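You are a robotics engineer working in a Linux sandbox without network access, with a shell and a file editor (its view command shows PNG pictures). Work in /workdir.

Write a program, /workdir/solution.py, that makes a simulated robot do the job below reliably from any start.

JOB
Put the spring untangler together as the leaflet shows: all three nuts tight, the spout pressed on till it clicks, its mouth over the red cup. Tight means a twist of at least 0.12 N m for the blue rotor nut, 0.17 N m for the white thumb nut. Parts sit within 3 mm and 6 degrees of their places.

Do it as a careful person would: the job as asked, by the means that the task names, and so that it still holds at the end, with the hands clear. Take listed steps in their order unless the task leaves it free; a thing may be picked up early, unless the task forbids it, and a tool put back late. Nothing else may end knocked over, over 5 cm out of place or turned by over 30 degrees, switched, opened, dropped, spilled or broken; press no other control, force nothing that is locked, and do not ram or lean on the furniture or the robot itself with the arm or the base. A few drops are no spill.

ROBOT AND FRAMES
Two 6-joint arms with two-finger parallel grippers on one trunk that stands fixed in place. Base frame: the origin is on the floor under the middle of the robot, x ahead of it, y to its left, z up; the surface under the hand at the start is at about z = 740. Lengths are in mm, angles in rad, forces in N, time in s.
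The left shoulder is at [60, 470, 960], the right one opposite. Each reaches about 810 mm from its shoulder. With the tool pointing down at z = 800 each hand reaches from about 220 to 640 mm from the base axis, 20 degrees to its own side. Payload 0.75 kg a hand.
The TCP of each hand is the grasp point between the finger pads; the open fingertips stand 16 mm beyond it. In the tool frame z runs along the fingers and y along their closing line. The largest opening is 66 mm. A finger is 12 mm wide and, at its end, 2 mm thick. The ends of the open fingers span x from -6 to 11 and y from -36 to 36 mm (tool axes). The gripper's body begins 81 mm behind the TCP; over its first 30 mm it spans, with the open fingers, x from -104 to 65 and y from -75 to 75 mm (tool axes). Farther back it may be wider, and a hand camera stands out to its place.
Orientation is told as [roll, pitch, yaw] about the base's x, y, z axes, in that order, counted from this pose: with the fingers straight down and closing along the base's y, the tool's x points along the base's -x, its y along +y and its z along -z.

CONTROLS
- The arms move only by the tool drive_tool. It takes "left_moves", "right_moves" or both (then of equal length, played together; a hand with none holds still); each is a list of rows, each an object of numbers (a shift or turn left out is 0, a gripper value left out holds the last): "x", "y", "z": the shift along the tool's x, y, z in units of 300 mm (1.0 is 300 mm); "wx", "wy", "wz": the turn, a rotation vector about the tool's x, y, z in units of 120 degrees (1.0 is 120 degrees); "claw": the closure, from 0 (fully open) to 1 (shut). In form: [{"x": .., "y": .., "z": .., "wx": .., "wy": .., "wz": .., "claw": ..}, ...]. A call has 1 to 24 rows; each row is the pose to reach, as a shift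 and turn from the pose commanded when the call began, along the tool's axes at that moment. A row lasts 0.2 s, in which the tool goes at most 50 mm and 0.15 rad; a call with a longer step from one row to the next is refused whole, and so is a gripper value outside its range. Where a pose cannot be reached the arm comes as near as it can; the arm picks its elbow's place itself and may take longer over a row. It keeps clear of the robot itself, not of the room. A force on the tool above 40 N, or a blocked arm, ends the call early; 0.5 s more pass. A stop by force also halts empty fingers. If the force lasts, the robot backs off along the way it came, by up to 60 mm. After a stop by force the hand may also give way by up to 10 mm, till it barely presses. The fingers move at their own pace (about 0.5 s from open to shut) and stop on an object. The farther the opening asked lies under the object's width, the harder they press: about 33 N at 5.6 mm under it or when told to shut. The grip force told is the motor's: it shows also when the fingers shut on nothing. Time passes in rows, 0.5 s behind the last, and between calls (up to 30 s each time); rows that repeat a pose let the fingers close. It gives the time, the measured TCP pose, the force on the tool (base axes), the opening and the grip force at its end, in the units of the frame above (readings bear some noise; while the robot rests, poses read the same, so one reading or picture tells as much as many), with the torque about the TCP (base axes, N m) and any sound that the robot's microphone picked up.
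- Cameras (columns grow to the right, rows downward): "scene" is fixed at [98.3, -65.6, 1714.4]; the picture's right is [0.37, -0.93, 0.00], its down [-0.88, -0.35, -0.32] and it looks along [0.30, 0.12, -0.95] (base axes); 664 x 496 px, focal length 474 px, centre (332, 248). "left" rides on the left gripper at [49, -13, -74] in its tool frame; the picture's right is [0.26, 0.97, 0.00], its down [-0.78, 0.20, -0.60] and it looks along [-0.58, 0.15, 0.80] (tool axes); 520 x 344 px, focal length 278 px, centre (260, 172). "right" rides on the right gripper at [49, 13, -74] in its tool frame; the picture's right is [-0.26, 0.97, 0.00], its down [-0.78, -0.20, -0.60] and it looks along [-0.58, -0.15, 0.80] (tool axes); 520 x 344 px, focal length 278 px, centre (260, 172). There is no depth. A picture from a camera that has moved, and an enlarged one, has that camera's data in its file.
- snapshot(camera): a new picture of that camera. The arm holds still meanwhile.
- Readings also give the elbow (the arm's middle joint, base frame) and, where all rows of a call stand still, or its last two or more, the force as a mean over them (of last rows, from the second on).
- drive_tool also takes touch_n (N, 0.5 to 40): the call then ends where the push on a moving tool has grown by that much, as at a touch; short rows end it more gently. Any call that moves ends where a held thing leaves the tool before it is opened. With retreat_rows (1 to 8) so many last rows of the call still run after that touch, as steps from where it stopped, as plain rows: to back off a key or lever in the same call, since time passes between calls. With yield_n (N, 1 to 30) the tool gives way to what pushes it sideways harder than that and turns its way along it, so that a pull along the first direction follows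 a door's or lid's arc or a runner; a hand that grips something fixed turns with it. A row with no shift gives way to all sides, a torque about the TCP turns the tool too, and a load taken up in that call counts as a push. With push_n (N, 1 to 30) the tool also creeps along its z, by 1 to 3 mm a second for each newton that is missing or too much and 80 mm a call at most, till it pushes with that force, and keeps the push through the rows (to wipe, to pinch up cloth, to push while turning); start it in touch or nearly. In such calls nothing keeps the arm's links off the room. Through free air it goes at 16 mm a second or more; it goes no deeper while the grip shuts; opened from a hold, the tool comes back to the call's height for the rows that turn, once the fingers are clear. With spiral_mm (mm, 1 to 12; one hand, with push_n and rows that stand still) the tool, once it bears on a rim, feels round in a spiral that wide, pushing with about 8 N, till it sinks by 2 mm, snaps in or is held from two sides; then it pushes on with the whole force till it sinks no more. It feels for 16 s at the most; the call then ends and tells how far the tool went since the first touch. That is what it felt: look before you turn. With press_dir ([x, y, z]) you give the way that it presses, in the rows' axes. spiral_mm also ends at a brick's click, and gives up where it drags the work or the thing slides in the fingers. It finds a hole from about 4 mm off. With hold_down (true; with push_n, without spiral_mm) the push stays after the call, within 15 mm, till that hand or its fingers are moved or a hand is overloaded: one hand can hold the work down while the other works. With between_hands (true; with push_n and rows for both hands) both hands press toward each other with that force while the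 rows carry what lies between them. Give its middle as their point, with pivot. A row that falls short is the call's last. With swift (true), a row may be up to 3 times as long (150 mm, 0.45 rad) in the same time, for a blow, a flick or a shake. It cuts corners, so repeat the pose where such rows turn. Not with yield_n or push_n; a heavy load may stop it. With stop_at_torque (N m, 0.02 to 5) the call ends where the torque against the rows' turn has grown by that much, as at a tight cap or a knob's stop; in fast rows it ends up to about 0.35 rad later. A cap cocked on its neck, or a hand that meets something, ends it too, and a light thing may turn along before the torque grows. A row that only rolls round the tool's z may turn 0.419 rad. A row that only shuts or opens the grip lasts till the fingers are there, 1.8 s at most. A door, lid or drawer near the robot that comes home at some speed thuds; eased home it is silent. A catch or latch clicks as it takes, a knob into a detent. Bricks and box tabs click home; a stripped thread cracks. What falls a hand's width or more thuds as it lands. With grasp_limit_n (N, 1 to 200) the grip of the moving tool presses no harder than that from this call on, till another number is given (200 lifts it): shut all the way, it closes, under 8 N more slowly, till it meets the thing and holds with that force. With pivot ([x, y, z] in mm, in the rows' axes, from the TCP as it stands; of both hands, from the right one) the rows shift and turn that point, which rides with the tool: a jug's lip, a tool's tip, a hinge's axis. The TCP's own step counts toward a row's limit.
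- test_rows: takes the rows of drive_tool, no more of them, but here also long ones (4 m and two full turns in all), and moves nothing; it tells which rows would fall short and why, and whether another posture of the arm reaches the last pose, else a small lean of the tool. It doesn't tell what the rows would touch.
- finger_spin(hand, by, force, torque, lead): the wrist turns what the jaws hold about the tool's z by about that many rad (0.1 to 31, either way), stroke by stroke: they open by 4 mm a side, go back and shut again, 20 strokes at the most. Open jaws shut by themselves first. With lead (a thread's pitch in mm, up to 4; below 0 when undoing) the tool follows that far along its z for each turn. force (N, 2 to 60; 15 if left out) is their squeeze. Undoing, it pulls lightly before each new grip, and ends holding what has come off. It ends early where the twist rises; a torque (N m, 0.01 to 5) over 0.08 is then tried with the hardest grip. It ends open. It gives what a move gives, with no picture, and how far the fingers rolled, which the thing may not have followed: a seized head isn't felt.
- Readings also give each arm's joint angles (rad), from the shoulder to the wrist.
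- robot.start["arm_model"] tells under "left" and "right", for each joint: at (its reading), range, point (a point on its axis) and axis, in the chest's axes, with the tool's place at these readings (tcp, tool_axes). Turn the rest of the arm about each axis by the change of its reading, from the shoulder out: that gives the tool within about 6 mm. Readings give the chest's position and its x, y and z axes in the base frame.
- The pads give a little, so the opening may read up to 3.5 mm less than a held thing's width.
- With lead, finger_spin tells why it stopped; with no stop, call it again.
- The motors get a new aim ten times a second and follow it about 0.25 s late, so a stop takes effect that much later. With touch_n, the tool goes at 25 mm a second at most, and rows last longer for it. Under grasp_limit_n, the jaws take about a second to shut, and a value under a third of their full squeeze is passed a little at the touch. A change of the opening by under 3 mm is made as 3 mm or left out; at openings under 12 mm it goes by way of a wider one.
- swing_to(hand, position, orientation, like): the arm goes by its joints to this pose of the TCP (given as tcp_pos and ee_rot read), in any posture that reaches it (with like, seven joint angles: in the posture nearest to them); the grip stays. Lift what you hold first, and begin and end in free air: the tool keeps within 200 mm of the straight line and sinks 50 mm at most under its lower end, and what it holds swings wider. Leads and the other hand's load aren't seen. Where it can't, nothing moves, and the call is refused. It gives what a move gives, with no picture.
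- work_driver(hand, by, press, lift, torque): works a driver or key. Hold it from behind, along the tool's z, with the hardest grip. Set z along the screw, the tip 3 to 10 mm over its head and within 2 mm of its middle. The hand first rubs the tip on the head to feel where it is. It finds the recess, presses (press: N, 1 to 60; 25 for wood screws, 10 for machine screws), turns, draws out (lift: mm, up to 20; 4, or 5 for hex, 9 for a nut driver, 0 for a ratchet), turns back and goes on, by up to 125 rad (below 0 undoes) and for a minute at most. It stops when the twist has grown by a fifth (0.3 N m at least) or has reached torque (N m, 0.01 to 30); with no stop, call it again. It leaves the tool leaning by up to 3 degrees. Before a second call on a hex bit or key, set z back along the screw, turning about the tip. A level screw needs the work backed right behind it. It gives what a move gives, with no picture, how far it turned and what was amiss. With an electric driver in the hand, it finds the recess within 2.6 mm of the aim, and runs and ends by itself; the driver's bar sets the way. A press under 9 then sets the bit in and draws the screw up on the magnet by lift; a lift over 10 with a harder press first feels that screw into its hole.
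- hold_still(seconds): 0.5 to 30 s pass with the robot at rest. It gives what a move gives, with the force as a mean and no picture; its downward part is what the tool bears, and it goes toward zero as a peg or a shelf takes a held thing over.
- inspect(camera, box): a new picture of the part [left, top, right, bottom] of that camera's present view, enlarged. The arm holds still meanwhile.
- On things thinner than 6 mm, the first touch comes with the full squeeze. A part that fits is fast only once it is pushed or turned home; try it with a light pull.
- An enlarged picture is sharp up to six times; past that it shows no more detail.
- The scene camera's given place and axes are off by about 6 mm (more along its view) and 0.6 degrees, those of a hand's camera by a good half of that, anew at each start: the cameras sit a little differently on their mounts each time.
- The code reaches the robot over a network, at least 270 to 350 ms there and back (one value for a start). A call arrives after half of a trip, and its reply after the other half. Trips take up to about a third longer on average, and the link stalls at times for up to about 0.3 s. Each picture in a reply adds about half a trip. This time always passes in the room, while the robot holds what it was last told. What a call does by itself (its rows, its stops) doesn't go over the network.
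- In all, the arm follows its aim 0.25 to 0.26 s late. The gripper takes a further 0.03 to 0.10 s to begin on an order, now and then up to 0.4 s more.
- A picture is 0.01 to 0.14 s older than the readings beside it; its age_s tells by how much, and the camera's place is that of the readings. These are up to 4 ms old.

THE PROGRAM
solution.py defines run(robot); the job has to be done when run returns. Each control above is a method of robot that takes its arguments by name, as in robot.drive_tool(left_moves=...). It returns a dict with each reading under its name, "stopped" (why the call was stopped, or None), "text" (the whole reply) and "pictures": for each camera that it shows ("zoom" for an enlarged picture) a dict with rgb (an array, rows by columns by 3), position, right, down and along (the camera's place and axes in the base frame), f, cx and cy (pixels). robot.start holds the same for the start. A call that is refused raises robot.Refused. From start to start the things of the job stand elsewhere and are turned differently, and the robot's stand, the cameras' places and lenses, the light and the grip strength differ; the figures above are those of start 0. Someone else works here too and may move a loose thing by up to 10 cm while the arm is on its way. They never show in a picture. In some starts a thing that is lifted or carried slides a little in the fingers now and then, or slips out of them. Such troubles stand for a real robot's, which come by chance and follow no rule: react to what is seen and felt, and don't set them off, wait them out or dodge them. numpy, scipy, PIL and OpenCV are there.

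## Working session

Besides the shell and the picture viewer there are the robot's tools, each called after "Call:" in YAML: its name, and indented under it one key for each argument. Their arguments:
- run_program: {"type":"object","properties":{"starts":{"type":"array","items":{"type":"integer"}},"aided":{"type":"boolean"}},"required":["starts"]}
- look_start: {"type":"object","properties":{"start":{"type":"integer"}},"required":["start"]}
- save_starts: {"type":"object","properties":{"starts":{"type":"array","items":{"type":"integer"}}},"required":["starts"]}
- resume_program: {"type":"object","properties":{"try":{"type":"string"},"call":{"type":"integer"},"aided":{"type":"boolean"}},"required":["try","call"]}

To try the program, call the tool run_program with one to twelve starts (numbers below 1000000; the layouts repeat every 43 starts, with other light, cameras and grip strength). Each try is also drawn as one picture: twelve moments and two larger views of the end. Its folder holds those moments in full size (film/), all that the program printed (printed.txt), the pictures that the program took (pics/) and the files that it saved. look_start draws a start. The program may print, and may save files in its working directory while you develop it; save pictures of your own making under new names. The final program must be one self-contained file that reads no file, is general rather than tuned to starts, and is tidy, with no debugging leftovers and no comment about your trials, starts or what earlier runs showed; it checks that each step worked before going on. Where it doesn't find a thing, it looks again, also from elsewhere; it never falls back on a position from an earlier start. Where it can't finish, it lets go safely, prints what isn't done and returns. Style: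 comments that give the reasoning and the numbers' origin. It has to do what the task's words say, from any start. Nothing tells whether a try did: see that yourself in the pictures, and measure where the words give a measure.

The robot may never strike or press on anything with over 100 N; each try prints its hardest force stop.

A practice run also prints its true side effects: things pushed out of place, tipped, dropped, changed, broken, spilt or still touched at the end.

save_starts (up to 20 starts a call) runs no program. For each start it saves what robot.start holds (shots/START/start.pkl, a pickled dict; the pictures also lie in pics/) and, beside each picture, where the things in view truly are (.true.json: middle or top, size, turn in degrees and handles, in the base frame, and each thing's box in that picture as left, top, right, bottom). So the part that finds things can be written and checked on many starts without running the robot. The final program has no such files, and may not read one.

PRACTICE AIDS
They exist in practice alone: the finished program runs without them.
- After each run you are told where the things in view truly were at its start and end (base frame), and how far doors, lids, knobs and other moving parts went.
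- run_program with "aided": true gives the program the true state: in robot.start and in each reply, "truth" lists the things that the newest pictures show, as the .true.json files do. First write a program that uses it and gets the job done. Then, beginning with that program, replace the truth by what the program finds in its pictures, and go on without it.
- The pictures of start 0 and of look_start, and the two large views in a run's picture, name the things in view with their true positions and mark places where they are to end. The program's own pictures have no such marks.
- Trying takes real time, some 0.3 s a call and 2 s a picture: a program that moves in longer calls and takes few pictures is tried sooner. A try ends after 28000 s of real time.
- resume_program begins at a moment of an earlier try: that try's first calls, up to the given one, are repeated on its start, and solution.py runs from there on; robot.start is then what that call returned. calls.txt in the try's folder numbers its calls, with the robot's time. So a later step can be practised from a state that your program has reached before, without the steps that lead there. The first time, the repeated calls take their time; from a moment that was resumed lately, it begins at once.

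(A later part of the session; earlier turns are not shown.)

```bash
cd /workdir && cat src/70_fitting.py
```

```text
# ----------------------------------------------------------------------------- fitting the parts

# Farthest from a shoulder, along the table, that the upright tool works over the rods' tips.
UPRIGHT_REACH = 552.0
# The task asks for 0.12 and 0.17 N m; the rest is margin for what the wrist's reading is off.
TWIST = {"blue nut": 0.22, "white nut": 0.27}
# A nut slides down its rod to this height over its seat; there the thread, of 1 mm pitch, takes it.
THREAD, PITCH = 5.8, 1.0
# A nut is spun by its upper half, since the hand sinks a little with the strokes.
SPIN_HEIGHT = 2.5
# How far over its seat a part is brought before it is turned or pressed home.
STAND_OFF = {"blue nut": THREAD, "white nut": THREAD, "spout": 4.0}
# Where a part is tried, round the place that the pictures give for it.
PECKS = [np.zeros(3)] * 4 + [rz(2.4 * k) @ (0.7 + 0.1 * k, 0, 0) for k in range(8)]
RIM = np.vstack([np.linspace((*a, 0), (*b, 0), 20) for a, b in zip(PLATE, np.roll(PLATE, 1, 0))])


def overreach(B):
    """How far the places that need an upright tool lie beyond the nearer arm's reach."""
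    places = apply(B, [(0, ROD_Y, 0), (0, -ROD_Y, 0), (SPIGOT_X, 0, 0), (0, 0, 0)])[:, :2]
    far = np.min([np.linalg.norm(places - at[:2], axis=1) for at in SHOULDER.values()], axis=0)
    return far.max() - UPRIGHT_REACH


def drawn(B, x, shift):
    """The base after its point (x, 0) has been drawn by a short shift. It swivels like a trailer:
    its friction centres on x = 17 and resists turning as if it acted 100 mm from there."""
    lever = (x - 17) * B[:3, 0]
    yaw = yaw_of(B) + np.cross(lever, shift)[2] / (lever @ lever + 100 ** 2)
    return flat(*(apply(B, (x, 0, 0)) + shift)[:2], yaw, B[2, 3]) @ pose((-x, 0, 0))


def too_near(distances, passing, final):
    """Whether the plate's rim (a row for each pose) comes nearer than this, and than it is now."""
    now, *later = distances.min(1)
    return min(later) < min(passing, now - 1) or later[-1] < min(final, now - 1)


class Fitter(Hands):
    """The things that are done to the base."""

    # Drawing the base into reach.

    def plan_drag(self, stuck):
        """The grip and the course that disturb the fewest parts, and none that is `stuck`.

        The arms are ten times softer across their reach than along it, so the base is drawn
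        roughly toward the shoulder.
        """
        B, loose = self.base.T, [p for p in self.loose() if p not in stuck]
        fixed = self.clutter.space(self.room([self.base, *loose]).tree.data[1:])
        others = [(p, cKDTree(apply(p.T, skin(p.name))[:, :2])) for p in loose]
        fitted = [apply(B @ A, shape.skin()) for shape, A in self.body(self.base)[1:]]
        grips, plans = self.grips(self.base, B, self.room([self.base], fitted), lift=0), []
        for arm, x in {(grip.arm, grip.hold.contact[0]): 0 for grip in grips}:
            inward = unit((SHOULDER[arm.hand] - apply(B, (x, 0, 0))) * (1, 1, 0))
            for aside, length in product(range(-45, 46, 5), range(20, 300, 10)):
                course, count = [B], length // 35 + 1
                for _ in range(count):
                    course.append(drawn(course[-1], x, rz(aside * DEG) @ inward * length / count))
                rims, over = np.array([apply(A, RIM) for A in course]), overreach(course[-1])
                if (not -50 < over < max(-10, overreach(B) - 30)
                        or too_near(fixed[self.clutter.cells(rims)], 14, 14)):
                    continue
                blockers = [p for p, tree in others if too_near(tree.query(rims[..., :2])[0], 10, 18)]
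                # A course that gets it only part of the way is a last resort.
                cost = (len(blockers) + length / 120 + over / 50 + (aside / 35) ** 2 + (aside / 32) ** 6
                        + abs(yaw_of(inv(B) @ course[-1])) + (over >= -10) * (8 + over / 10))
                plans.append((cost, arm, x, course, blockers))
        itself, best = Room(apply(B, skin("base")), *fitted), (np.inf, None, [], [])
        for cost, arm, x, course, blockers in sorted(plans, key=lambda plan: plan[0]):
            room = self.room([self.base, *blockers]) if cost < best[0] else None
            way = unit(apply(course[-1] - B, (x, 0, 0)))
            for grip in [g for g in grips if g.arm is arm and g.hold.contact[0] == x]:
                # A pull across the pads is held by their shape, one along them by friction only.
                total = cost + 1.2 * (1 - (way @ (B @ grip.G)[:3, 1]) ** 2)
                if total + 0.3 * grip.cost >= best[0]:
                    continue
                tools = [(pose(apply(A - B, (x, 0, 0))) @ B @ grip.G, A) for A in course[1:]]
                tools.append((backed(tools[-1][0], HOVER), course[-1]))
                worst, cloud = max(strain(arm, T)[0] for T, _ in tools), gripper(grip.hold.opening)
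                total += 0.3 * max(worst, grip.cost)
                if total < best[0] and all(
                        room.clearance(T, cloud) > 6 and itself.clearance(B @ inv(A) @ T, cloud) > 3
                        for T, A in tools):
                    best = total, grip, course, blockers
        if best[1] is None:
            raise Trouble("there is no way to draw the base into reach")
        return best[1:]

    def drag(self, grip):
        """The base weighs more than a hand may lift, but it slides with about 12 N. It is drawn
        along its course a little at a time, for as long as it follows and its way is clear."""
        arm, x, course = grip.arm, grip.hold.contact[0], self.course
        self.reach_for(self.base, grip)
        self.close(arm, self.base, grip.hold)
        space = self.clutter.space(self.room([self.base]).tree.data[1:])
        start, pin = arm.tool(), apply(self.base.T, (x, 0, 0))
        pull = 11 * unit(apply(course[-1] - course[0], (x, 0, 0))) + 3 * UP
        for goal in course[1:]:
            B, shift = self.base.T, (apply(goal, (x, 0, 0)) - pin) * (1, 1, 0)
            rims = [apply(A, RIM) for A in (B, drawn(B, x, apply(goal - B, (x, 0, 0))))]
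            q = arm.joints(pose(shift) @ start, arm.q)
            if q is None or goal is not course[1] and too_near(space[self.clutter.cells(np.array(rims))], 0, 0):
                break
            lead = arm.pushing(pull, q - arm.q) - arm.q + sag(arm.q)
            stopped = arm.ease_to(q - sag(q) + lead)["stopped"]
            held = pin + (arm.tool() - start)[:3, 3]
            self.base.T = drawn(B, x, held - apply(B, (x, 0, 0)))
            seen = not stopped and self.look_at_base(arm, 4.0)
            log("  drawn", (inv(goal) @ self.base.T)[:2, 3], yaw_of(inv(goal) @ self.base.T) / DEG, held - apply(self.base.T, (x, 0, 0)), arm.force, seen)  #DEV
            if not seen or norm((held - apply(self.base.T, (x, 0, 0)))[:2]) > 6:
                break
        arm.relax()
        arm.open_to(grip.hold.opening)
        self.back_off(arm)
        self.find_base(arm)

    def hemmed_in(self):
        """The loose parts that no hand could get at once the untangler stands beside them."""
        return [p for p in self.loose() if norm((p.T - self.site())[:2, 3]) < 230
                and not self.graspable(p, self.later_room(p, self.parts))]

    def draw_base_near(self):
        self.free_hands()
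        stuck = []
        for _ in range(14):
            self.course = []
            if overreach(self.base.T) < 0:
                for part in self.hemmed_in():
                    self.free_and_move(part)
                return
            grip, self.course, blockers = self.plan_drag(stuck)
            for part in blockers:
                if not self.free_and_move(part):
                    stuck.append(part)
                    break
            else:
                for part in self.hemmed_in():
                    self.free_and_move(part)
                log(f"  drawing the base by {(self.site() - self.base.T)[:2, 3].round()} mm with "
                    f"the {grip.arm.hand} hand")
                self.drag(grip)
                stuck = []
        raise Trouble("the base doesn't come into reach")

    # Putting a part on.

    def placings(self, part):
        """The grips with which a part can be put in its place."""
        holds = [hold for hold in usable_holds(part.name) if hold.fits]
        grips = self.grips(part, self.base.T @ part.place, self.room([part]), holds, part.turns,
                           part.hover)
        # The camera looks to one side of its fingers. It should see the part, and the base past it.
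        T = raised(self.base.T @ part.place, part.hover)
        for grip in grips:
            lens = copy(self.rig.lenses[grip.arm.hand])
            lens.pose = T @ grip.G @ grip.arm.mount()
            grip.cost += 2 * (middle_of(part.name, inv(grip.G))[1] * MIRROR[grip.arm.hand] > 10)
            grip.cost += 2 * (len(Sight(lens, self.body(self.base), self.base.T,
                                        [(part.shape, T)]).points) < 110)
        return grips

    def fetch(self, part):
        """Gets the part into a hand that can fit it; returns that arm."""
        for _ in range(7):
            placings, arm = self.placings(part), self.holder(part)
            costs = {(grip.arm, grip.hold): grip.cost for grip in placings}
            if not placings:
                raise Trouble(f"no hand can get to the place of the {part.name}")
            if arm and (arm, part.hold) in costs:
                return arm
            if arm:
                self.hand_over(part, arm, placings)
                continue
            self.uncover(part)
            grips = self.grips(part, part.T, self.room([part]))
            ways = [(grip.cost + costs.get((grip.arm, grip.hold), np.inf), grip) for grip in grips]
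            # The spout lies on its side, so it has to change hands to be held from above.
            if part.name == "spout":
                ways += [(grip.cost + self.meeting(grip, placings)[0], grip) for grip in grips[:30]]
            cost, grip = min(ways, key=lambda way: way[0], default=(np.inf, None))
            if cost < np.inf:
                self.pick_up(part, grip)
            elif not (self.shift(part, self.takers(part)) or self.make_room(part)
                      or self.shift(part, [])):
                self.doubt_place(part)
                raise Trouble(f"no hand can get at the {part.name}")
        raise Trouble(f"the {part.name} doesn't get to a hand that can fit it")

    def put_on(self, part, arm):
        """Brings the held part over its place and lowers it there.

        The hand strays by up to 1.5 mm on its way down, more than the holes allow. So where the
        part comes to rest too high, it is lifted a little and tried again, later also round about.
        """
        T = self.carried(part, self.grip_of(arm), self.base.T @ part.place, self.room(), part.turns,
                         part.hover)
        if T is None:
            self.put_away(arm, self.takers(part))
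            raise Trouble(f"the {part.name} lay badly in the fingers")
        part.place, depth = inv(self.base.T) @ T, STAND_OFF.get(part.name, 0.0)

        def tool(height, aside=np.zeros(3)):
            return pose(aside + height * UP) @ self.base.T @ part.place @ inv(arm.holding[1])

        def height():
            return (arm.tool() @ arm.holding[1] - self.base.T @ part.place)[2, 3]
        self.travel(arm, tool(part.hover))
        if not self.look_at_base(arm, 1.0):
            self.find_base(arm)
            self.travel(arm, tool(part.hover))
        rest, self.rig.clicked = part.entry, False
        for k, aside in enumerate(PECKS):
            if k % 3 == 0:
                self.measure_held(arm)
            self.slide(arm, tool(rest + 4), speed=6.0)
            if k % 3 == 0:
                self.look_at_base(arm, 1.0)
            arm.home_in(tool(rest + 2.5, aside), arm.holding[1][:3, 3], across=0.5, height=1.5,
                        degrees=1.2, tries=10)
            if arm.dip(height() - max(rest - 3, depth + 1)):
                self.lower(arm, tool(depth))
                self.measure_held(arm)                # it may have given way in the fingers
            rest = min(height(), part.entry + 2)
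            log("  peck", k, gap(self.base.T @ part.place, arm.tool() @ arm.holding[1])[:3])  #DEV
            if rest < depth + 2.2 or self.rig.clicked:
                return
        raise Trouble(f"the {part.name} doesn't go on")

    def press_home(self, part, arm):
        """Presses straight down, harder and harder, until it clicks."""
        for force in range(8, 50, 4):
            if self.rig.clicked or arm.ease_to(arm.pushing(-force * UP))["stopped"]:
                break
            log("  press", force, arm.force, gap(self.base.T @ part.place, arm.tool() @ arm.holding[1]))  #DEV
        arm.relax()
        if not self.rig.clicked:
            raise Trouble(f"the {part.name} hasn't clicked")
        part.tight = True

    def seat(self, part, arm, shift=1.5, degrees=2.5):
        """How a fitted part sits, as a six-vector from its place; None if it doesn't show."""
        place = self.base.T @ part.place
        cov = spinless(part, spread([shift, shift, 3.0], degrees))
        found = self.close_view(arm.hand, part, raised(place, max(part.height, 0)), cov, 12)[1]
        log("  seat", part.name, found.edges, found.paint, found.count, gap(place, found.T) / ([1] * 3 + [DEG] * 3))  #DEV
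        return gap(place, found.T) if found.count >= 20 and found.edges > 0.42 else None

    def confirm(self, part, arm):
        """Sees that a part sits within the task's 3 mm and 6 degrees. One view can mislead, so
        it takes three against it before the part counts as loose again."""
        seats = []
        for k in range(3):
            if k:
                self.look_from_above(arm, apply(self.base.T, part.place[:3, 3]))
            self.check_base(arm, 1.0)
            seat = self.seat(part, arm)
            if seat is not None:
                if norm(seat[:3] - max(part.height, 0) * UP) < 2.6 and norm(seat[3:]) < 5 * DEG:
                    return
                seats.append(seat)
        if part.tight:                                # pulling at it would only lift the base
            if seats:
                self.doubts.add(f"the {part.name} is fast, but looks off its place")
            return
        part.fitted = False
        part.T = self.base.T @ part.place @ nudge(np.median(seats, axis=0)) if seats else None
        if seats or not self.search([part]):
            raise Trouble(f"the {part.name} doesn't sit right")
        part.fitted = True
        self.doubts.add(f"the {part.name} was felt to go on, but doesn't show")

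    # Nuts.

    def spinning(self, part):
        """The tool's pose for turning a nut on its rod."""
        return raised(self.base.T @ part.place, max(part.height, 0) + SPIN_HEIGHT) @ part.hold.G

    def take_nut(self, part):
        """Puts the open fingers round a nut that is on its rod; returns the arm."""
        holds = [hold for hold in HOLDS[part.name] if hold.fits]
        grips = self.grips(part, self.base.T @ part.place, self.room([part]), holds)
        if not grips:
            raise Trouble(f"no hand can get to the {part.name}")
        arm, part.hold = grips[0].arm, grips[0].hold.slid(grips[0].G)
        arm.open_to(part.hold.opening, grasp_limit_n=200)
        self.travel(arm, backed(self.spinning(part), HOVER - 12))
        if not self.look_at_base(arm, 2.0):
            self.find_base(arm)
            self.travel(arm, backed(self.spinning(part), HOVER - 12))
        # Counted turns tell its height better than a picture, unless it hasn't followed them.
        seat = self.seat(part, arm, shift=0.5, degrees=0.3)
        if seat is not None and abs(seat[2] - part.height) > 3:
            part.height = float(np.clip(seat[2], 0, THREAD))
        self.slide(arm, backed(self.spinning(part), 18))
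        arm.home_in(backed(self.spinning(part), 18), across=2, height=4, degrees=1.5)
        self.slide(arm, self.spinning(part), speed=5.0)
        arm.relax()
        return arm

    def centre_on(self, part, arm):
        """Sets the wrist's axis on the rod's, as it drifts a little with every stroke."""
        R, before = arm.tool()[:3, :3], arm.aim
        lag = np.clip(arm.q - arm.aim - sag(arm.q), -STICKING, STICKING)
        arm.home_in(pose(self.spinning(part)[:3, 3], turn(np.cross(R[:, 2], -UP)) @ R), (0, 0, 10),
                    across=1.0, height=1.8, degrees=1.5, tries=8)
        if arm.aim is not before:                     # the next stroke will shake the joints loose
            arm.ease_to(arm.q - sag(arm.q) - lag)

    def stroke(self, part, arm):
        """The wrist's angles between which the fingers, opened round a nut, keep clear."""
        points = self.room([part]).tree.data
        room = Room(points[points[:, 2] > arm.tool()[2, 3] - FINGER_TIP + 6])
        angles = np.arange(-2.8, 2.81, 0.1)
        cloud = gripper(part.hold.width + 6)
        clear = np.array([room.clearance(arm.tool(np.r_[arm.q[:5], a]), cloud) for a in angles])
        runs, _ = ndimage.label(clear > min(8.0, clear.max() - 1))
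        run = runs[np.argmin(np.where(runs > 0, abs(angles - arm.q[5]), np.inf))]
        # After three quarters of a turn each new grip centres the hand across the last one.
        return angles[runs == run][:48][[0, -1]][::MIRROR[arm.hand]]

    def tighten(self, part, arm, last):
        """Turns on slowly with the hardest grip. Tells whether the twist has stopped the wrist
        twice running before it got to `last`."""
        way, stops = MIRROR[arm.hand], 0
        arm.open_to(0, grasp_limit_n=200)
        while stops < 2 and way * (last - arm.q[5]) > 0.15:
            arm.roll_to(arm.q[5])                     # the stop counts from the twist at the start
            before = arm.q[5]
            reply = arm.roll_to(before + way * min(way * (last - before), 0.8), step=0.035,
                                stop_at_torque=TWIST[part.name])
            stops = stops + 1 if "torque" in (reply["stopped"] or "") else 0
            log("  tighten", round(abs(arm.q[5] - before), 2), stops, arm.opening)  #DEV
            if reply["stopped"] and not stops:
                raise Trouble(f"the {arm.hand} arm was stopped: {reply['stopped']}")
        return stops == 2

    def screw(self, part, stop_short=0.0):
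        """Turns a nut down, stroke by stroke, until it is tight or `stop_short` over its seat."""
        if part.tight or stop_short and part.height < stop_short + 0.1:
            return
        arm = self.take_nut(part)
        self.centre_on(part, arm)
        first, last = self.stroke(part, arm)
        way, opening, seated = MIRROR[arm.hand], part.hold.width + 6, False
        log("  stroke", arm.hand, first, last)  #DEV
        while not part.tight and (not stop_short or part.height > stop_short + 0.1):
            if part.height < -4:
                raise Trouble(f"the {part.name} turns without getting tight")
            # The closed fingers follow the nut; if they end up off its place, the base has crept.
            crept = norm((arm.tool() - self.spinning(part))[:2, 3]) > 1.2
            self.checked(arm, arm.roll_to(first, opening))
            if crept:
                self.look_at_base(arm, 1.0)
            self.centre_on(part, arm)
            if not stop_short and (seated or part.height < 0.3):
                part.tight = self.tighten(part, arm, last)
            else:
                # A light grip slips at about 0.2 N m, so a late stop does the thread no harm.
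                angle = min(abs(last - first), (part.height - stop_short) * 2 * PI / PITCH)
                reply = arm.roll_to(first + way * angle, 0, 0.4 if part.height > 1.3 else 0.2,
                                    grasp_limit_n=15, stop_at_torque=0.1)
                seated = bool(reply["stopped"]) and part.height < 2.5
            part.height -= PITCH * max(abs(arm.q[5] - first), 0.6) / (2 * PI)
            log("  turned", round(part.height, 2), seated, crept, arm.opening, (arm.tool() - self.spinning(part))[:3, 3])  #DEV
            if abs(arm.opening - part.hold.width) > 3.5:
                raise Trouble(f"the fingers have lost the {part.name}")
        arm.open_to(opening, grasp_limit_n=200)
        self.back_off(arm)
        if part.tight:
            part.height = 0.0
            self.confirm(part, arm)
```

```bash
cd /workdir && cat src/80_job.py src/25_parts.py
```

```text
# ------------------------------------------------------------------------------------- the job

class Job(Fitter):
    """The leaflet's steps, and what is done when one goes wrong."""

    def steps(self):
        rotor, blue, drum, lid, white, twin, cup, spout, funnel = self.parts
        # One white nut alone would tip the lid, so the first waits just over its seat.
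        return [("calibrate the cameras on the base", self.calibrate),
                ("find the parts", self.survey),
                ("draw the base into reach", self.draw_base_near),
                ("put the rotor on", lambda: self.add(rotor)),
                ("screw the blue nut tight", lambda: self.add_nut(blue)),
                ("put the drum on", lambda: self.add(drum)),
                ("put the lid on", lambda: self.add(lid)),
                ("run the first white nut down", lambda: self.add_nut(white, 0.6)),
                ("screw the second white nut tight", lambda: self.add_nut(twin)),
                ("screw the first white nut tight", lambda: self.add_nut(white)),
                ("put the cup in its dish", lambda: self.add(cup)),
                ("press the spout on", lambda: self.add(spout)),
                ("put the funnel in its socket", lambda: self.add(funnel)),
                ("look the work over", self.look_over)]

    def survey(self):
        for part in self.search([self.board, *self.parts]):
            log(f"  the {part.name} doesn't show yet")

    def add(self, part):
        """Fits a part, unless that is done, and sees that it sits right."""
        arm = self.takers(part)[0]
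        self.free_hands(but=part)
        if not part.fitted:
            self.choose(part)
            if not self.placings(part):
                self.draw_base_near()
            arm = self.fetch(part)
            self.put_on(part, arm)
            if part.name == "spout":
                self.press_home(part, arm)
            part.fitted, part.height = True, THREAD * (part.name in TWIST)
            self.let_go(arm)
            self.back_off(arm)
        self.confirm(part, arm)

    def add_nut(self, part, stop_short=0.0):
        if not part.fitted:
            self.add(part)
        self.free_hands()
        self.screw(part, stop_short)

    def choose(self, part):
        """Makes sure that the part's whereabouts are known; of two alike, it gets the handier."""
        if self.holder(part):
            return
        shoulder = SHOULDER[self.takers(part)[0].hand]
        alike = [p for p in self.loose() if p.name == part.name]
        if alike:
            nearest = min(alike, key=lambda p: norm(p.T[:3, 3] - shoulder))
            part.T, nearest.T = nearest.T, part.T
        elif self.search([part]):
            raise Trouble(f"the {part.name} is nowhere to be seen")

    def look_over(self):
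        """The parts that a later step might have brushed against."""
        for part in self.parts[-3:]:
            self.add(part)

    def withdraw(self, arm):
        """Gets a hand out of whatever it is in or on."""
        room, cloud = self.room(extra=[self.outline(self.other(arm))]), self.load(arm)
        if min(room.clearance(arm.tool(), cloud), above_table(arm.tool(), cloud)) > 15:
            return
        arm.relax()
        if arm.holding:
            self.lift(arm, 32)
        else:
            arm.open_to(arm.opening + 8, grasp_limit_n=200)
            self.back_off(arm)

    def recover(self, afresh):
        """Frees the hands, with `afresh` also of what they hold, and takes stock."""
        self.course = []
        for arm in sorted(self.arms.values(), key=lambda arm: bool(arm.holding)):
            self.withdraw(arm)
            if arm.holding and afresh:
                self.put_away(arm, self.takers(arm.holding[0]))
            if not arm.holding:
                self.park(arm)
        if self.calibrated:
            self.review()

    def review(self):
        """Something has moved, so other things may have, too."""
        lost = [p for p in self.parts if not p.fitted and not self.holder(p) and p.T is None]
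        for arm in self.arms.values():
            self.park(arm)
        for part in [self.base, *self.loose()]:
            found = self.close_view("scene", part, part.T, resting(part, part.T, 1.0), 12)[1]
            if not convincing(part.name, found):
                lost.append(part)
        self.search(lost)

    def persist(self, step):
        for attempt in range(6):
            try:
                if attempt:
                    self.recover(afresh=attempt % 2 == 0)
                step()
                return True
            except Trouble as trouble:
                log(f"  {trouble}")
        return False

    def leave(self):
        """Sets down what is still held and takes the hands away."""
        for arm in sorted(self.arms.values(), key=lambda arm: bool(arm.holding)):
            for move in (self.withdraw, lambda arm: arm.holding and self.put_away(arm, []), self.park):
                try:
                    move(arm)
                except Trouble as trouble:
                    log(f"  {trouble}")


def run(robot):
    job = Job(robot)
    steps = job.steps()
    while steps:
        log(steps[0][0])
        if not job.persist(steps[0][1]):
            break
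        steps.pop(0)
    job.leave()
    for doubt in sorted(job.doubts):
        log("In doubt:", doubt)
    log("Not done: " + "; ".join(title for title, _ in steps) if steps else "All steps are done.")


# ------------------------------------------------------------------------------ parts and holds

class Hold:
    """A way to grip a part: the tool's pose in the part's frame, and the width between the pads."""

    def __init__(self, contact, closing, approach, width, beyond=6.0, pad=PAD_X, fits=True, cost=0.0):
        R = np.array([np.cross(closing, approach), closing, approach]).T
        self.G = pose(contact - R @ (pad, 0, FINGER_TIP - beyond), R)
        self.contact, self.width, self.beyond, self.cost = contact, width, beyond, cost
        self.fits = fits                              # whether the part can be assembled so
        self.opening, self.margin = min(width + 13, WIDEST), 2.5      # margin: to its neighbours

    def slid(self, G):
        """This hold as it has really turned out."""
        hold = copy(self)
        hold.G = G
        return hold

    def snug(self):
        """This hold for a tight spot: the fingers open less and don't go as deep."""
        hold = self.slid(self.G @ pose((0, 0, 2.5 - self.beyond)))
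        hold.opening, hold.margin = self.width + 6.5, 1.4
        return hold


def fan(contact, closing, approach, width, leans, both=False, **details):
    """Holds that lean about the closing line, so that the pads stay flat on the part."""
    closings = [np.array(closing, float)] + both * [-np.array(closing, float)]
    return [Hold(np.array(contact, float), c, turn(np.multiply(closing, lean * DEG)) @ approach,
                 width, **details) for c in closings for lean in leans]


def make_holds():
    x, y, down = np.eye(3)[0], np.eye(3)[1], -UP
    upright = (0, 15, -15, 30, -30, 42, -42, 52, -52)
    fallen = (70, -70, 90, -90, 110, -110, 135, -135, 160, -160, 180)
    holds = {
        "rotor": (fan((20, 0, 11.5), y, down, 3, upright[:3], beyond=5)
                  + fan((21, 0, 11.5), y, down, 3, upright[:7], True, beyond=2.5, fits=False, cost=1)),
        "drum": fan((0, 38.5, 62), y, down, 3, upright, True, beyond=7),
        "lid": [h for a in np.arange(12) * PI / 6
                for h in fan((SOCKET_X, 0, 17), rz(a) @ y, down, 24.8, upright[:7], beyond=5.5)],
        "spout": fan((3, 0, 25.5), y, down, 15.8, (0, 12, -12), True),
        "base": []}
    for a in np.arange(24) * PI / 12:                 # round things, which let the base swivel
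        holds["base"] += fan((DISH_X, 0, 72), rz(a) @ y, down, 57, upright)
        holds["base"] += fan((0, 0, 90), rz(a) @ y, down, 7.8, upright, cost=2)
    for side in (1, -1):
        for along in (30, 38, 46):
            holds["spout"] += fan((along, 0, SPOUT_RISE), UP, side * y, 15.8, upright, True,
                                  beyond=4.5, fits=False)
        for leg, width in (((SPOUT_SPAN, 0, 3), 15.8), ((0, 0, 8), 22)):
            holds["spout"] += fan(leg, x, side * y, width, upright, True, beyond=4.5, fits=False,
                                  cost=2)
    for name, height, width in (("cup", 36, 48), ("funnel", 47, 56)):
        holds[name] = fan((0, 0, height), y, down, width, upright)
        holds[name] += fan((0, 0, height), y, down, width, fallen, fits=False)
    for name, width in (("blue nut", 23), ("white nut", 24.4)):
        # To be spun, a nut has to sit on the wrist's axis.
        holds[name] = fan((0, 0, 10), y, down, width, (0,), pad=0)
        holds[name] += fan((0, 0, 10), y, down, width, upright[1:] + fallen, fits=False)
    return holds


HOLDS = make_holds()
ROUND = [pose(R=rz(a)) for a in np.arange(24) * PI / 12]
# Turns about its own axis that leave a part looking the same.
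SAME = {"rotor": ROUND[::6], **dict.fromkeys(("lid", "spout", "base", "board"), ROUND[:1])}


class Part:
    """`place` is its pose on the base, `entry` how far above that it meets what it goes on."""

    def __init__(self, name, place=(0, 0, 0), entry=0.0):
        self.name, self.shape = name, SHAPES[name]
        self.place, self.entry = pose(place), entry
        self.hover = 45.0 if name == "drum" else entry + 16           # the drum, over the rotor
        self.T, self.fitted = None, False             # T: where it lies; None while not known
        self.hold = self.came_from = None             # how and where it was last picked up
        self.height, self.tight = 0.0, False          # of a nut on its thread
        self.same = SAME.get(name, ROUND)
        self.turns = ROUND if name == "rotor" else self.same          # that it may be fitted with


def make_parts():
    """In the leaflet's order."""
    hub, lid = COLLAR_TOP + ROTOR_HEIGHT, RING_TOP + DRUM_HEIGHT
    top = lid + LID_THICK
    return [Part("rotor", (0, 0, COLLAR_TOP), SHAFT_TIP - COLLAR_TOP),
            Part("blue nut", (0, 0, hub), SHAFT_TIP - hub),
            Part("drum", (0, 0, RING_TOP), DISC_TOP - RING_TOP),
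            Part("lid", (0, 0, lid), ROD_TIP - lid),
            Part("white nut", (0, ROD_Y, top), ROD_TIP - top),
            Part("white nut", (0, -ROD_Y, top), ROD_TIP - top),
            Part("cup", (DISH_X, 0, DISH_FLOOR), DISH_TOP - DISH_FLOOR),
            Part("spout", (SPIGOT_X, 0, top), SPIGOT_TOP - LID_THICK),
            Part("funnel", (SOCKET_X, 0, lid + SOCKET_TOP - FUNNEL_SUNK), FUNNEL_SUNK)]


# Thin plastic is held gently, in N.
GRIP_LIMIT = {"cup": 12, "funnel": 12}


def laid(name, R):
    """The pose in which a thing in this attitude touches the table, centred on the origin."""
    points = skin(name) @ R[:3, :3].T
    low, high = points.min(0), points.max(0)
    return pose(-np.r_[(low + high)[:2] / 2, low[2]], R[:3, :3])


def make_rests():
    """The attitudes in which each thing can lie on the table, the usual one first."""
    side, over = ry(PI / 2), rx(PI)
    # On its side the funnel rests on its band and the tip of its stem, the spout on its collar.
    rests = {"blue nut": [side, over], "white nut": [side, over], "cup": [side, over],
             "rotor": [over], "lid": [over], "drum": [side], "base": [], "board": [],
             "funnel": [ry(np.arctan2(42, 20)), over]}
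    rests = {name: [np.eye(3)] + more for name, more in rests.items()}
    rests["spout"] = [ry(2.5 * DEG) @ rx(side * 90 * DEG) for side in (1, -1)]
    return {name: [laid(name, R) for R in rests[name]] for name in rests}


RESTS = make_rests()


def levelled(name, T):
    """T set exactly to a resting attitude, if it is within 4 degrees of one."""
    middle = skin(name).mean(0)
    for rest in RESTS[name] if name != "spout" else []:
        up = T[:3, :3] @ rest[2, :3]
        if name not in SAME:                          # a round thing rests at any turn
            up = T[:3, :3] @ np.r_[unit(T[2, :2] + 1e-9) * norm(rest[2, :2]), rest[2, 2]]
        if up[2] > np.cos(4 * DEG):
            R = turn(np.cross(up, UP)) @ T[:3, :3]
            return pose(apply(T, middle) - R @ middle, R)
    return T


def spinless(part, cov):
    """Takes the freedom to turn about its own axis from a round thing: no picture shows it."""
    if part.name in SAME:
        return cov
    keep = np.diag([1, 1, 1, 1, 1, 0.0])
    return keep @ cov @ keep + spread(0.01, 0.01)


def resting(part, T, shift, height=0.8, tilt=0.5):
    """Uncertainty of a thing that lies on the table and may be `shift` mm off."""
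    if part.name == "spout":                          # it lies at any angle, propped on other things
        height, tilt = max(height, 0.5 + 0.5 * shift), max(tilt, 1 + shift)
    return spinless(part, seen_from(pose(middle_of(part.name, T)), T, (shift, shift, height),
                                    (tilt, tilt, 1.5 * shift)))


def convincing(name, found):
    """The drum has no colour of its own, and glare can hide the lid's."""
    paint = found.paint > 0.45 or name == "drum" or name == "lid" and found.edges > 0.7
    return found.count >= 20 and found.edges > 0.45 and paint
```

```bash
cd /workdir && cat src/50_room.py; cat dev/debug.py; cat dev/lg.sh dev/tr.sh dev/all.sh; ls
```

```text
# ------------------------------------------------------------------------------- keeping clear

@lru_cache(maxsize=None)
def gripper(opening):
    """Points on the gripper in the tool frame, each with the radius that it stands for."""
    fingers, hand = fingers_shape(opening), hand_shape().skin(13)
    near, far = fingers.skin(3), fingers.skin(7)
    fingers = np.vstack([near[near[:, 2] > -6], far[far[:, 2] <= -6]])
    return np.vstack([np.c_[fingers, np.where(fingers[:, 2] > -6, 0, 1.5)],
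                      np.c_[hand, np.full(len(hand), 6.0)]])


class Room:
    """Obstacles as a cloud of points."""

    def __init__(self, *clouds):
        self.tree = cKDTree(np.vstack([[(0, 0, -1000)], *clouds]), balanced_tree=False)

    def clearance(self, T, cloud, most=20.0):
        d = self.tree.query(apply(T, cloud[:, :3]), distance_upper_bound=most + 6)[0]
        return min(float((d - cloud[:, 3]).min()), most)


def smeared(points, mm):
    """Where a thing's points may come to lie if it ends up this far from where it is meant to."""
    return np.vstack([points[k % 2::2] + rz(k * PI / 3) @ (mm, 0, 0) for k in range(6)])


def above_table(T, cloud):
    return float((cloud[:, :3] @ T[2, :3] - cloud[:, 3]).min()) + T[2, 3] - TABLE


class Clutter:
    """Whatever has no model, as a height map. A spot is free once any camera has seen the green
    table through it, and a thing reaches up only as far as such free spots let it."""
    CELL, LEVELS = 5.0, np.arange(2.0, 270, 8)

    def __init__(self):
        self.xy = np.stack(np.mgrid[150:760:self.CELL, -600:520:self.CELL], -1)
        self.levels = np.full(self.xy.shape[:2], len(self.LEVELS))
        self.paper = np.zeros(self.levels.shape, bool)

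    def carve(self, picture):
        def shows(mask, xy, z):
            seen = apply(inv(picture.pose), np.c_[xy, np.full(len(xy), TABLE + z)])
            uv = picture.pixels(seen)
            ok = (seen[:, 2] > 20) & picture.inside(uv, 0)
            ok[ok] = mask[tuple(uv[ok].round().astype(int).T[::-1])]
            return ok
        green = ndimage.binary_erosion(picture.colour("green") > 0.6)
        for k, z in enumerate(self.LEVELS):
            cells = self.levels > k
            self.levels[cells] = np.where(shows(green, self.xy[cells], z), k, self.levels[cells])
        pale = shows(picture.colour("white") > 0.5, self.xy.reshape(-1, 2), 0)
        self.paper |= pale.reshape(self.paper.shape)

    def explain(self, points, margin=9.0):
        """Takes out the cells under a thing that has a model."""
        hull = ConvexHull(points[:, :2]).equations
        self.levels[(self.xy @ hull[:, :2].T + hull[:, 2] < margin).all(-1)] = 0

    def depth(self, free):
        return ndimage.distance_transform_edt(~free) * self.CELL

    def inland(self):
        """How far each spot lies within the table's edge. The table's side is green too, which
        puts the edge up to 10 mm too far out."""
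        top = ndimage.binary_opening(self.levels == 0, np.ones((5, 5)))
        hull = ConvexHull(self.xy[top]).equations
        return -(self.xy @ hull[:, :2].T + hull[:, 2]).max(-1) - 7

    def cells(self, points):
        """Indices into the map."""
        ij = ((points[..., :2] - self.xy[0, 0]) / self.CELL).round().astype(int)
        return tuple(np.moveaxis(ij.clip(0, np.array(self.levels.shape) - 1), -1, 0))

    def space(self, points):
        """A map of how far each spot is from these points and from the table's edge."""
        taken = np.zeros((2, *self.levels.shape), bool)
        taken[0][self.cells(points)] = taken[1][self.cells(points[points[:, 2] > TABLE + 60])] = True
        # The gripper needs more room beside tall things. Cells that were never seen to be free
        # are mostly shadows of things that have a model, so those count for less.
        return np.min([self.depth(taken[0]), self.depth(taken[1]) - 12,
                       self.depth(self.levels > 0) + 10, self.inland()], axis=0)

    def points(self):
        free, on_table = self.levels == 0, self.inland() > 5
        # The leaflets are the wide pale things; they are tents, 265 high with sides of slope 3.
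        leaflet = ndimage.binary_opening(self.paper & ~free & (free.sum(0) > 10), np.ones((22, 22)))
        leaflet = ndimage.binary_dilation(leaflet, iterations=3)
        depth = self.depth(free)
        limit = np.where(leaflet, 10 + 3 * depth, np.minimum(30 + 6 * depth, 130) * on_table)
        height = np.minimum(np.r_[0, self.LEVELS + 4][self.levels], limit)
        height *= ndimage.binary_opening(~free, np.ones((2, 2)))      # single cells are grain
        # Thin things such as springs show smaller than they are.
        wide = ndimage.binary_dilation(ndimage.binary_opening(~free, np.ones((12, 12))), iterations=3)
        height = np.maximum(height, ndimage.maximum_filter((height + 4) * (height > 0) * ~wide, 3))
        lowest = ndimage.minimum_filter(height, 3)
        out = [np.c_[self.xy[height > 0], TABLE + height[height > 0]]]
        for z in self.LEVELS:
            side = (lowest <= z) & (z < height)
            out.append(np.c_[self.xy[side], np.full(side.sum(), TABLE + z)])
        return np.vstack(out)


# The front edge of the robot's own platform, which stands 90 mm above the table.
PLATFORM = np.mgrid[150:196:9, -600:601:9, 790:836:9].reshape(3, -1).T.astype(float)


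def strain(arm, T, like=None):
    """How awkward it is for the arm to hold the tool at T (inf if it can't), and the posture."""
    q = arm.joints(T, like)
    if q is None or q[4] < 0.25 or abs(q[3]) > 1.45 or abs(q[5]) > 2.9:
        return np.inf, None
    # Near full stretch the arm's friction is felt many times over along its reach.
    stretch = norm(T[:3, 3] - HAND * T[:3, 2] - SHOULDER[arm.hand])
    if stretch > 597:
        return np.inf, None
    lean = np.arccos(np.clip(-T[2, 2], -1, 1))
    return ((max(stretch - 500, 0) / 45) ** 2 + (lean / 0.55) ** 2 + q[3] ** 2
            + (q[5] / 3.5) ** 2), q


def backed(T, distance):
    return T @ pose((0, 0, -distance))


def raised(T, height):
    return pose((0, 0, height)) @ T


def route(arm, goal, room, cloud):
    """Joint postures to `goal` by the lowest way that keeps 20 mm clear, or less near its ends;
    and by how much the best way falls short of that."""
    def lifted(q, height):
        T = arm.tool(q)
        if T[2, 3] >= height:
            return []
        inward = np.r_[unit((SHOULDER[arm.hand] - T[:3, 3])[:2]), 0]
        path = []
        for z in np.linspace(T[2, 3], height, int((height - T[2, 3]) / 50) + 2)[1:]:
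            for pull in range(0, 200, 10):            # high up, the arm doesn't reach as far out
                up = pose(pull * inward + (z - T[2, 3]) * UP) @ T
                if norm(up[:3, 3] - HAND * up[:3, 2] - SHOULDER[arm.hand]) < 598:
                    break
            q = arm.joints(up, q)
            if q is None:
                break
            path.append(q)
        return path

    def clear(q):
        T = arm.tool(q)
        return min(room.clearance(T, cloud), above_table(T, cloud))
    ends = [(arm.tool(q), clear(q) - 2) for q in (arm.q, goal)]
    best = -np.inf, None
    for height in (0, 840, 890, 940, 990, 1040, 1100, 1160):
        corners = [arm.q, *lifted(arm.q, height), *lifted(goal, height)[::-1], goal]
        path = [q for a, b in zip(corners, corners[1:])
                for q in np.linspace(a, b, int(abs((b - a) * (3, 3, 2, 1, 1, 0.6)).max() / 0.1) + 2)[1:]]
        spare = 0.0
        for q in path:
            wanted = min([19] + [c + 0.2 * norm(arm.tool(q)[:3, 3] - T[:3, 3]) for T, c in ends])
            spare = min(spare, clear(q) - wanted)
            if spare < best[0]:
                break
        if spare > best[0]:
            best = spare, path
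        if spare >= 0:
            break
    return best[1], -best[0]


# ============================================================ development only
import pickle, time, os, sys, traceback
np.set_printoptions(suppress=True, linewidth=200, precision=2)
NAMES = {'untangler base': 'base', 'orange rotor': 'rotor', 'clear drum': 'drum', 'black drum lid': 'lid', 'red catch cup': 'cup',
         'yellow funnel': 'funnel', 'blue rotor nut': 'blue nut', 'white thumb nut': 'white nut', 'grey outlet spout': 'spout', 'peg board': 'board'}
DBG = dict(n=0, truth=[], fits=0, t=0, trace=open('trace.txt', 'w'), t0=time.time(), rec=[])
def tr(*a): print('[%d]' % DBG['n'], *a, file=DBG['trace'], flush=True)
def log(*a):
    tr('#', *a); line = '[%d t%.0f] ' % (DBG['n'], DBG['t']) + ' '.join(map(str, a)); open('log.txt', 'a').write(line + '\n')
    if str(a[0]).startswith(('END', 'Traceback')): print(line, flush=True)
_call = Rig.call
def call(self, name, **k):
    r = _call(self, name, **k); DBG['n'] += 1; DBG['t'] = r.get('t', DBG['t'])
    if r.get('truth'): DBG['truth'] = r['truth']
    for h, a in self.arms.items():
        if h + '_moves' in k or k.get('hand') == h:
            T = a.tool(); tr(name[:5], h[0], len(k.get(h + '_moves', [])), T[:3, 3].round(1), 'F', a.force, 'M', a.torque, 'o', a.opening, r.get(h + '_finger_force'),
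                             {x: y for x, y in k.items() if 'moves' not in x} or '', r['stopped'] or '')
    head = r['text'].split('\nt:')[0] if not r['text'].startswith('t:') else ''
    extra = [l for l in r['text'].split('\n') if not l.startswith(('t:', 'left', 'right', 'chest', 'truth', 'taken')) and 'times;' not in l and l.strip()]
    if extra and name not in ('snapshot', 'inspect'): tr('   TEXT', ' | '.join(extra)[:600])
    return r
Rig.call = call
_fit = fit
def fit(pictures, body, prior, cov, others=(), **k):
    t0 = time.time(); f = _fit(pictures, body, prior, cov, others, **k); p = pictures[0]
    name = next((n for n, s in SHAPES.items() if s is body[0][0]), 'fingers')
    if DBG.get('quiet'): return f
    g = gap(prior, f.T); DBG['fits'] += 1
    tr('   fit', name, p.camera, 'f%d' % p.f, 'e%.2f p%.2f n%d' % (f.edges, f.paint, f.count), g[:3], g[3:] / DEG, f.T[:3, 3], '%.1fs' % (time.time() - t0))
    im = p.rgb.copy()
    for u in Sight(p, body, f.T, others).uv.round().astype(int): im[u[1], u[0]] = (255, 0, 255)
    os.makedirs('fits', exist_ok=True); cv2.imwrite('fits/%04d_%s.jpg' % (DBG['n'], name.replace(' ', '')), im[..., ::-1], [1, 92])
    if DBG.get('keep') and name not in ('fingers',):
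        import copy; q = copy.copy(p); q.cache = {}; nm = {id(s): n for n, s in SHAPES.items()}
        q = dict(q.__dict__); q['blinds'] = [(nm.get(id(s), p.opening), A) for s, A in p.blinds]
        DBG['rec'].append((DBG['n'], name, q, [(nm[id(s)], A) for s, A in body], f.T, prior, cov, [(nm[id(s)], A) for s, A in others]))
    return f
def true_pose(t):
    name = NAMES[t['name']]; R = rz(t['yaw'] * DEG)
    if name == 'base': return pose(np.array([*t['centre'][:2], 740]) - R @ [34, 0, 0], R)
    return pose((*t['centre'][:2], t['foot_top_z'][0]), R)
def show_truth(job, *names):
    ts = [t for t in DBG['truth'] if t['name'] in NAMES]; b = [t for t in ts if NAMES[t['name']] == 'base']
    for t in ts:
        if NAMES[t['name']] in names and b: log('   TRUE', NAMES[t['name']], apply(inv(true_pose(b[0])), t['centre']).round(1), 'tilt', t['tilt'], 'z', np.array(t['foot_top_z']) - 740, 'yaw', t['yaw'] - b[0]['yaw'])
def stub_survey(job):
    for arm in job.arms.values(): arm.follow(np.linspace(arm.q, arm.joints(PARKED[arm.hand]), 8)[1:])
    p = job.rig.snapshot('scene'); truth = [t for t in DBG['truth'] if t['name'] in NAMES]; job.clutter.carve(p)
    job.base.T = true_pose([t for t in truth if NAMES[t['name']] == 'base'][0]); B0 = job.base.T
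    z = job.rig.close_up('scene', apply(B0, skin('base')[::50]), 20)
    f = fit([z], alone('base'), B0, seen_from(z.told, B0, 6, .6) + spread(1, 1)); job.clutter.explain(apply(B0, skin('base')))
    wide = job.calibrate([(z, inv(z.pose) @ f.T, f.information)]); job.rig.place(p); job.clutter = Clutter()
    for w in [p] + wide: job.clutter.carve(w); w.cache.clear()
    E = job.base.T @ inv(B0)
    for t in truth:
        if NAMES[t['name']] in ('base', 'spout'): continue
        part = next(q for q in job.parts + [job.board] if q.name == NAMES[t['name']] and q.T is None); part.T = levelled(part.name, E @ true_pose(t))
    for q, T in job.things(): job.clutter.explain(apply(T, skin(q.name)))
def draw_map(job, name):
    im = np.zeros((620, 1120, 3), np.uint8); P = job.room().tree.data[1:]; P = P[np.argsort(P[:, 2])]
    u, v = (520 - P[:, 1]).astype(int).clip(0, 1117), (760 - P[:, 0]).astype(int).clip(0, 617)
    c = cv2.applyColorMap(((P[:, 2] - 740).clip(0, 255)).astype(np.uint8)[:, None], cv2.COLORMAP_TURBO)[:, 0]
    for a, b in product((0, 1, 2), repeat=2): im[v + a, u + b] = c
    E = job.clutter.xy[abs(job.clutter.inland()) < 2.6]; im[(760 - E[:, 0]).astype(int).clip(0, 617), (520 - E[:, 1]).astype(int).clip(0, 1117)] = 255
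    cv2.imwrite(name, im)
def finish():
    if DBG['rec']: pickle.dump(DBG['rec'], open('fits.pkl', 'wb'))
class _P(pickle.Pickler):
    def persistent_id(self, o):
        if o is DBG.get('robot'): return ('robot',)
        if isinstance(o, type) and globals().get(o.__name__) is o and o.__module__ == Job.__module__: return ('g', o.__name__)
        if isinstance(o, Shape): return next((('shape', n) for n, s in SHAPES.items() if s is o), None)
        if isinstance(o, Hold): return next((('hold', n, i) for n, hs in HOLDS.items() for i, h in enumerate(hs) if h is o), None)
class _U(pickle.Unpickler):
    def persistent_load(self, k):
        return DBG['robot'] if k[0] == 'robot' else globals()[k[1]] if k[0] == 'g' else SHAPES[k[1]] if k[0] == 'shape' else HOLDS[k[1]][min(k[2], len(HOLDS[k[1]]) - 1)]
def checkpoint(job):
    DBG['robot'] = job.rig.robot
    for p in list(job.rig.lenses.values()) + list(getattr(job, 'views', [])): p.cache.clear()
    _P(open('state_%d.pkl' % DBG['n'], 'wb')).dump(job)
def restore(robot, run, n):
    DBG['robot'] = robot; DBG['n'] = n
    return _U(open('/workdir/runs/%s/state_%d.pkl' % (run, n), 'rb')).load()
DBG['homes'] = []
_home, _play = Arm.home_in, Arm.play
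def play(self, aims, *a, **k):
    q, aim = self.q.copy(), self.aim.copy(); r = _play(self, aims, *a, **k)
    if DBG.get('homing') is not None: DBG['homing'].append((q, aim, self.aim.copy(), self.q.copy()))
    return r
def home_in(self, T, *a, **k):
    DBG['homing'] = []; ok = _home(self, T, *a, **k)
    DBG['homes'].append((DBG['n'], self.hand, self.joints(T, self.q), ok, a, k, DBG['homing'])); tr('   home', ok, len(DBG['homing'])); DBG['homing'] = None
    pickle.dump(DBG['homes'], open('homes.pkl', 'wb')); return ok
Arm.play, Arm.home_in = play, home_in
DBG['moves'] = []
_follow = Arm.follow
def follow(self, path, *a, **k):
    q0, aim0 = self.q.copy(), self.aim.copy(); r = _follow(self, path, *a, **k)
    DBG['moves'].append((DBG['n'], self.hand, q0, aim0, np.array(path), self.aim.copy(), self.q.copy(), r['stopped'], sys._getframe(1).f_code.co_name, sys._getframe(3).f_code.co_name))
    pickle.dump(DBG['moves'], open('moves.pkl', 'wb')); return r
Arm.follow = follow
#!/bin/bash
# lg.sh run [from] [to] : the log without detail lines
awk -F'[][ ]' -v a=${2:-0} -v b=${3:-99999} '($2>=a && $2<=b)' /workdir/runs/$1/log.txt | grep -v "  peck\|  seat\|  stroke\|  turned\|  tighten\|  press \|off/tilt\|  drawn" | sed 's/  */ /g; s/ t[0-9]*\]/]/; s/STEP \([0-9]*\).*/S\1/; s/the //g; s/ with \(.\)[a-z]* hand/ \1/' | cut -c1-150 | tr '\n' ' '; echo
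#!/bin/bash
# tr.sh run from to [every]
awk -F'[][]' -v a=$2 -v b=$3 '($2>=a && $2<=b)' /workdir/runs/$1/trace.txt | sed "s/drive //; s/grasp_limit_n/g/; s/stop_at_torque/st/; s/the torque grew.*/TQ/; s/  */ /g; s/\[ /[/g" | grep -v TEXT | cut -c1-170 | awk -v n=${4:-1} 'NR%n==0 || n==1'
#!/bin/bash
# all.sh run : short logs of all its starts
for d in $(ls -d /workdir/runs/$1_start* | sort -t t -k3 -n); do n=$(basename $d); echo -n "== ${n#*start}: "; /workdir/dev/lg.sh $n | sed 's/\[[0-9]*\] S[0-9]* //g; s/\[[0-9]*\] calibrated on.*deviations//; s/\[[0-9]*\] moving/mv/g; s/drawing base by/drag/g; s/passing spout to/pass/g; s/\.//g' | cut -c1-${2:-900}; done
__pycache__
build.sh
dev
pics
runs
shots
solution.py
src
start0
```

```bash
cd /workdir && ls -d */ | head -30; for s in 6 13 3 10 1 14 15; do echo "== $s"; grep -E "draw|drawn" */030_start$s/log.txt | cut -c1-200; done
```

```text
__pycache__/
dev/
pics/
runs/
shots/
src/
start0/
== 6
[138 t159] STEP 2 draw the base into reach
[187 t308]   drawing the base by [-79.  92.] mm with the left hand
[202 t331]   drawn [ 6.07 14.8 ] -6.2275941229367815 [ 0.01  0.59 -0.11] [16.4 -8.3 -6.3] True
[206 t337]   drawn [12.04 23.06] -12.364878700129887 [-0.05  0.96  0.29] [16.5 -7.2 -4.4] True
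[210 t342]   drawn [16.78 33.18] -19.283747683140085 [0.31 1.59 0.26] [15.1 -7.7 -4.1] True
[214 t348]   drawn [20.08 38.69] -24.847152097899247 [0.16 2.22 0.32] [16.  -5.4  0.7] True
[218 t353]   drawn [22.5  45.24] -29.617409018991193 [0.24 3.15 0.49] [14.9 -5.1  0. ] True
[222 t358]   drawn [23.18 49.57] -32.32618394584175 [0.75 4.62 0.16] [15.1 -5.5  0.1] True
== 13
[142 t170] STEP 2 draw the base into reach
[296 t489]   drawing the base by [-125.  156.] mm with the left hand
[316 t520]   drawn [-5.99 -1.53] 7.909452584857251 [-0.39  0.64 -0.13] [ 17.4 -15.   -4.8] True
[320 t527]   drawn [-10.07   1.91] 15.400488319876187 [-0.39  1.49  0.2 ] [ 16.6 -12.2  -5.3] True
[324 t533]   drawn [-13.31   4.26] 21.185775191142827 [-1.1   3.09  0.48] [ 15.4 -10.4  -4.7] True
[328 t538]   drawn [-14.01   4.91] 28.306250711752643 [-1.15  3.59  0.35] [15.8 -9.7 -4.6] True
[332 t544]   drawn [-14.19   6.67] 34.39135074024954 [-1.36  4.27  0.39] [16.2 -8.7 -0.2] True
== 3
[139 t158] STEP 2 draw the base into reach
[198 t321]   drawing the base by [-78. 162.] mm with the left hand
[218 t348]   drawn [-4.    4.38] 4.609987138694426 [-0.89  1.25 -0.16] [ 11.3 -16.3  -4.1] True
[222 t354]   drawn [-7.27 11.92] 7.208720808319726 [-1.85  2.29 -0.5 ] [ 12.5 -15.1  -4.2] True
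[226 t360]   drawn [-9.41 17.31] 12.11346493196172 [-2.52  3.86 -0.4 ] [ 13.4 -13.1  -6.6] True
[230 t365]   drawn [-8.4  17.71] 16.655868439301276 [-2.99  4.53 -0.69] [ 12.2 -11.2  -6.3] True
[234 t371]   drawn [-7.11 17.41] 22.272341554769685 [-3.42  5.66 -0.83] [ 12.  -10.4  -1. ] True
[241 t384]   drawing the base by [-19.   6.] mm with the left hand
[255 t405]   drawn [ -4.12 -11.84] 0.08525213593348357 [ 0.74  3.14 -2.53] [13.7 -2.9 -7.6] True
== 10
[142 t165] STEP 2 draw the base into reach
[276 t470]   drawing the base by [-132.   48.] mm with the left hand
[296 t501]   drawn [ 2.76 -9.74] 3.5100470615887494 [ 1.31  2.43 -0.39] [16.2 -5.9 -4.7] True
[299 t507]   drawn [  9.87 -19.56] 4.502661432507792 [ 0.61  3.13 -0.54] [15.9 -8.7 -4.3] True
[303 t512]   drawn [ 12.13 -23.19] 6.013059190476312 [ 0.08  4.56 -0.96] [15.  -9.  -6.5] True
[307 t517]   drawn [ 12.45 -23.47] 9.156468807601097 [ 0.38  6.17 -1.72] [ 15.2 -10.   -5.9] True
[315 t534]   drawing the base by [-15.  14.] mm with the left hand
[336 t569]   drawn [-6.42 -7.37] 1.2321977111948343 [ 1.17  0.92 -0.88] [ 11.8 -12.6  -7.3] True
== 1
[139 t151] STEP 2 draw the base into reach
[212 t338]   drawing the base by [-87. 110.] mm with the left hand
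[228 t358]   drawn [-4.8  -0.55] 4.241500227671007 [-0.22  0.8  -0.5 ] [ 13.8 -15.1  -3.3] True
[232 t364]   drawn [-6.89  1.  ] 7.958047217180679 [-0.67  2.69 -0.52] [ 14.6 -13.1  -2.8] True
[236 t368]   drawn [-7.75  2.87] 12.832516178442532 [-1.3   3.46 -0.69] [ 15.9 -13.   -4.1] True
[240 t373]   drawn [-6.7   2.73] 15.128394823333482 [-1.46  4.51 -0.9 ] [ 13.6 -11.8   0.6] True
[244 t378]   drawn [-4.76  3.49] 16.065548475466638 [-1.68  6.49 -1.21] [ 13.8 -10.8   0. ] True
== 14
[142 t159] STEP 2 draw the base into reach
[234 t370]   drawing the base by [-76. 141.] mm with the left hand
[253 t399]   drawn [2.2  8.21] -1.9671147981782628 [-0.61  0.35  0.18] [  7.8 -15.9  -3. ] True
[256 t404]   drawn [ 7.14 16.33] -0.8284748490586962 [-1.82  0.13  0.28] [ 10.2 -15.   -3.2] True
[260 t409]   drawn [ 9.93 19.63] 3.039100296896289 [-2.6   0.27  0.27] [ 10.3 -13.4  -2.9] True
[264 t414]   drawn [10.24 21.22] 7.708526362643165 [-4.14  0.99 -0.08] [ 10.3 -13.    0.6] True
[268 t419]   drawn [ 9.3  21.02] 10.370944937892878 [-5.12  1.05 -0.65] [ 10.3 -12.5   0.2] True
== 15
[174 t239] STEP 2 draw the base into reach
[199 t312]   drawing the base by [-68. 156.] mm with the left hand
[217 t340]   drawn [-8.19  5.08] 6.436262647869685 [-0.77  1.54 -0.52] [ 11.  -16.6  -3.9] True
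[221 t346]   drawn [-15.99  16.18] 15.681726407368458 [-1.31  2.54 -0.86] [ 11.5 -12.3  -3.5] True
[225 t351]   drawn [-18.21  19.69] 12.65617012891139 [-1.77  4.11 -1.27] [ 13.6 -10.5  -3.3] True
[229 t357]   drawn [-14.73  16.86] 15.723349825385325 [-1.71  5.19 -1.58] [ 12.5 -10.3  -0.1] True
[233 t362]   drawn [-7.59 13.25] 14.700170466973235 [-2.25  8.16 -1.88] [ 10.4 -10.7  -0.4] True
```

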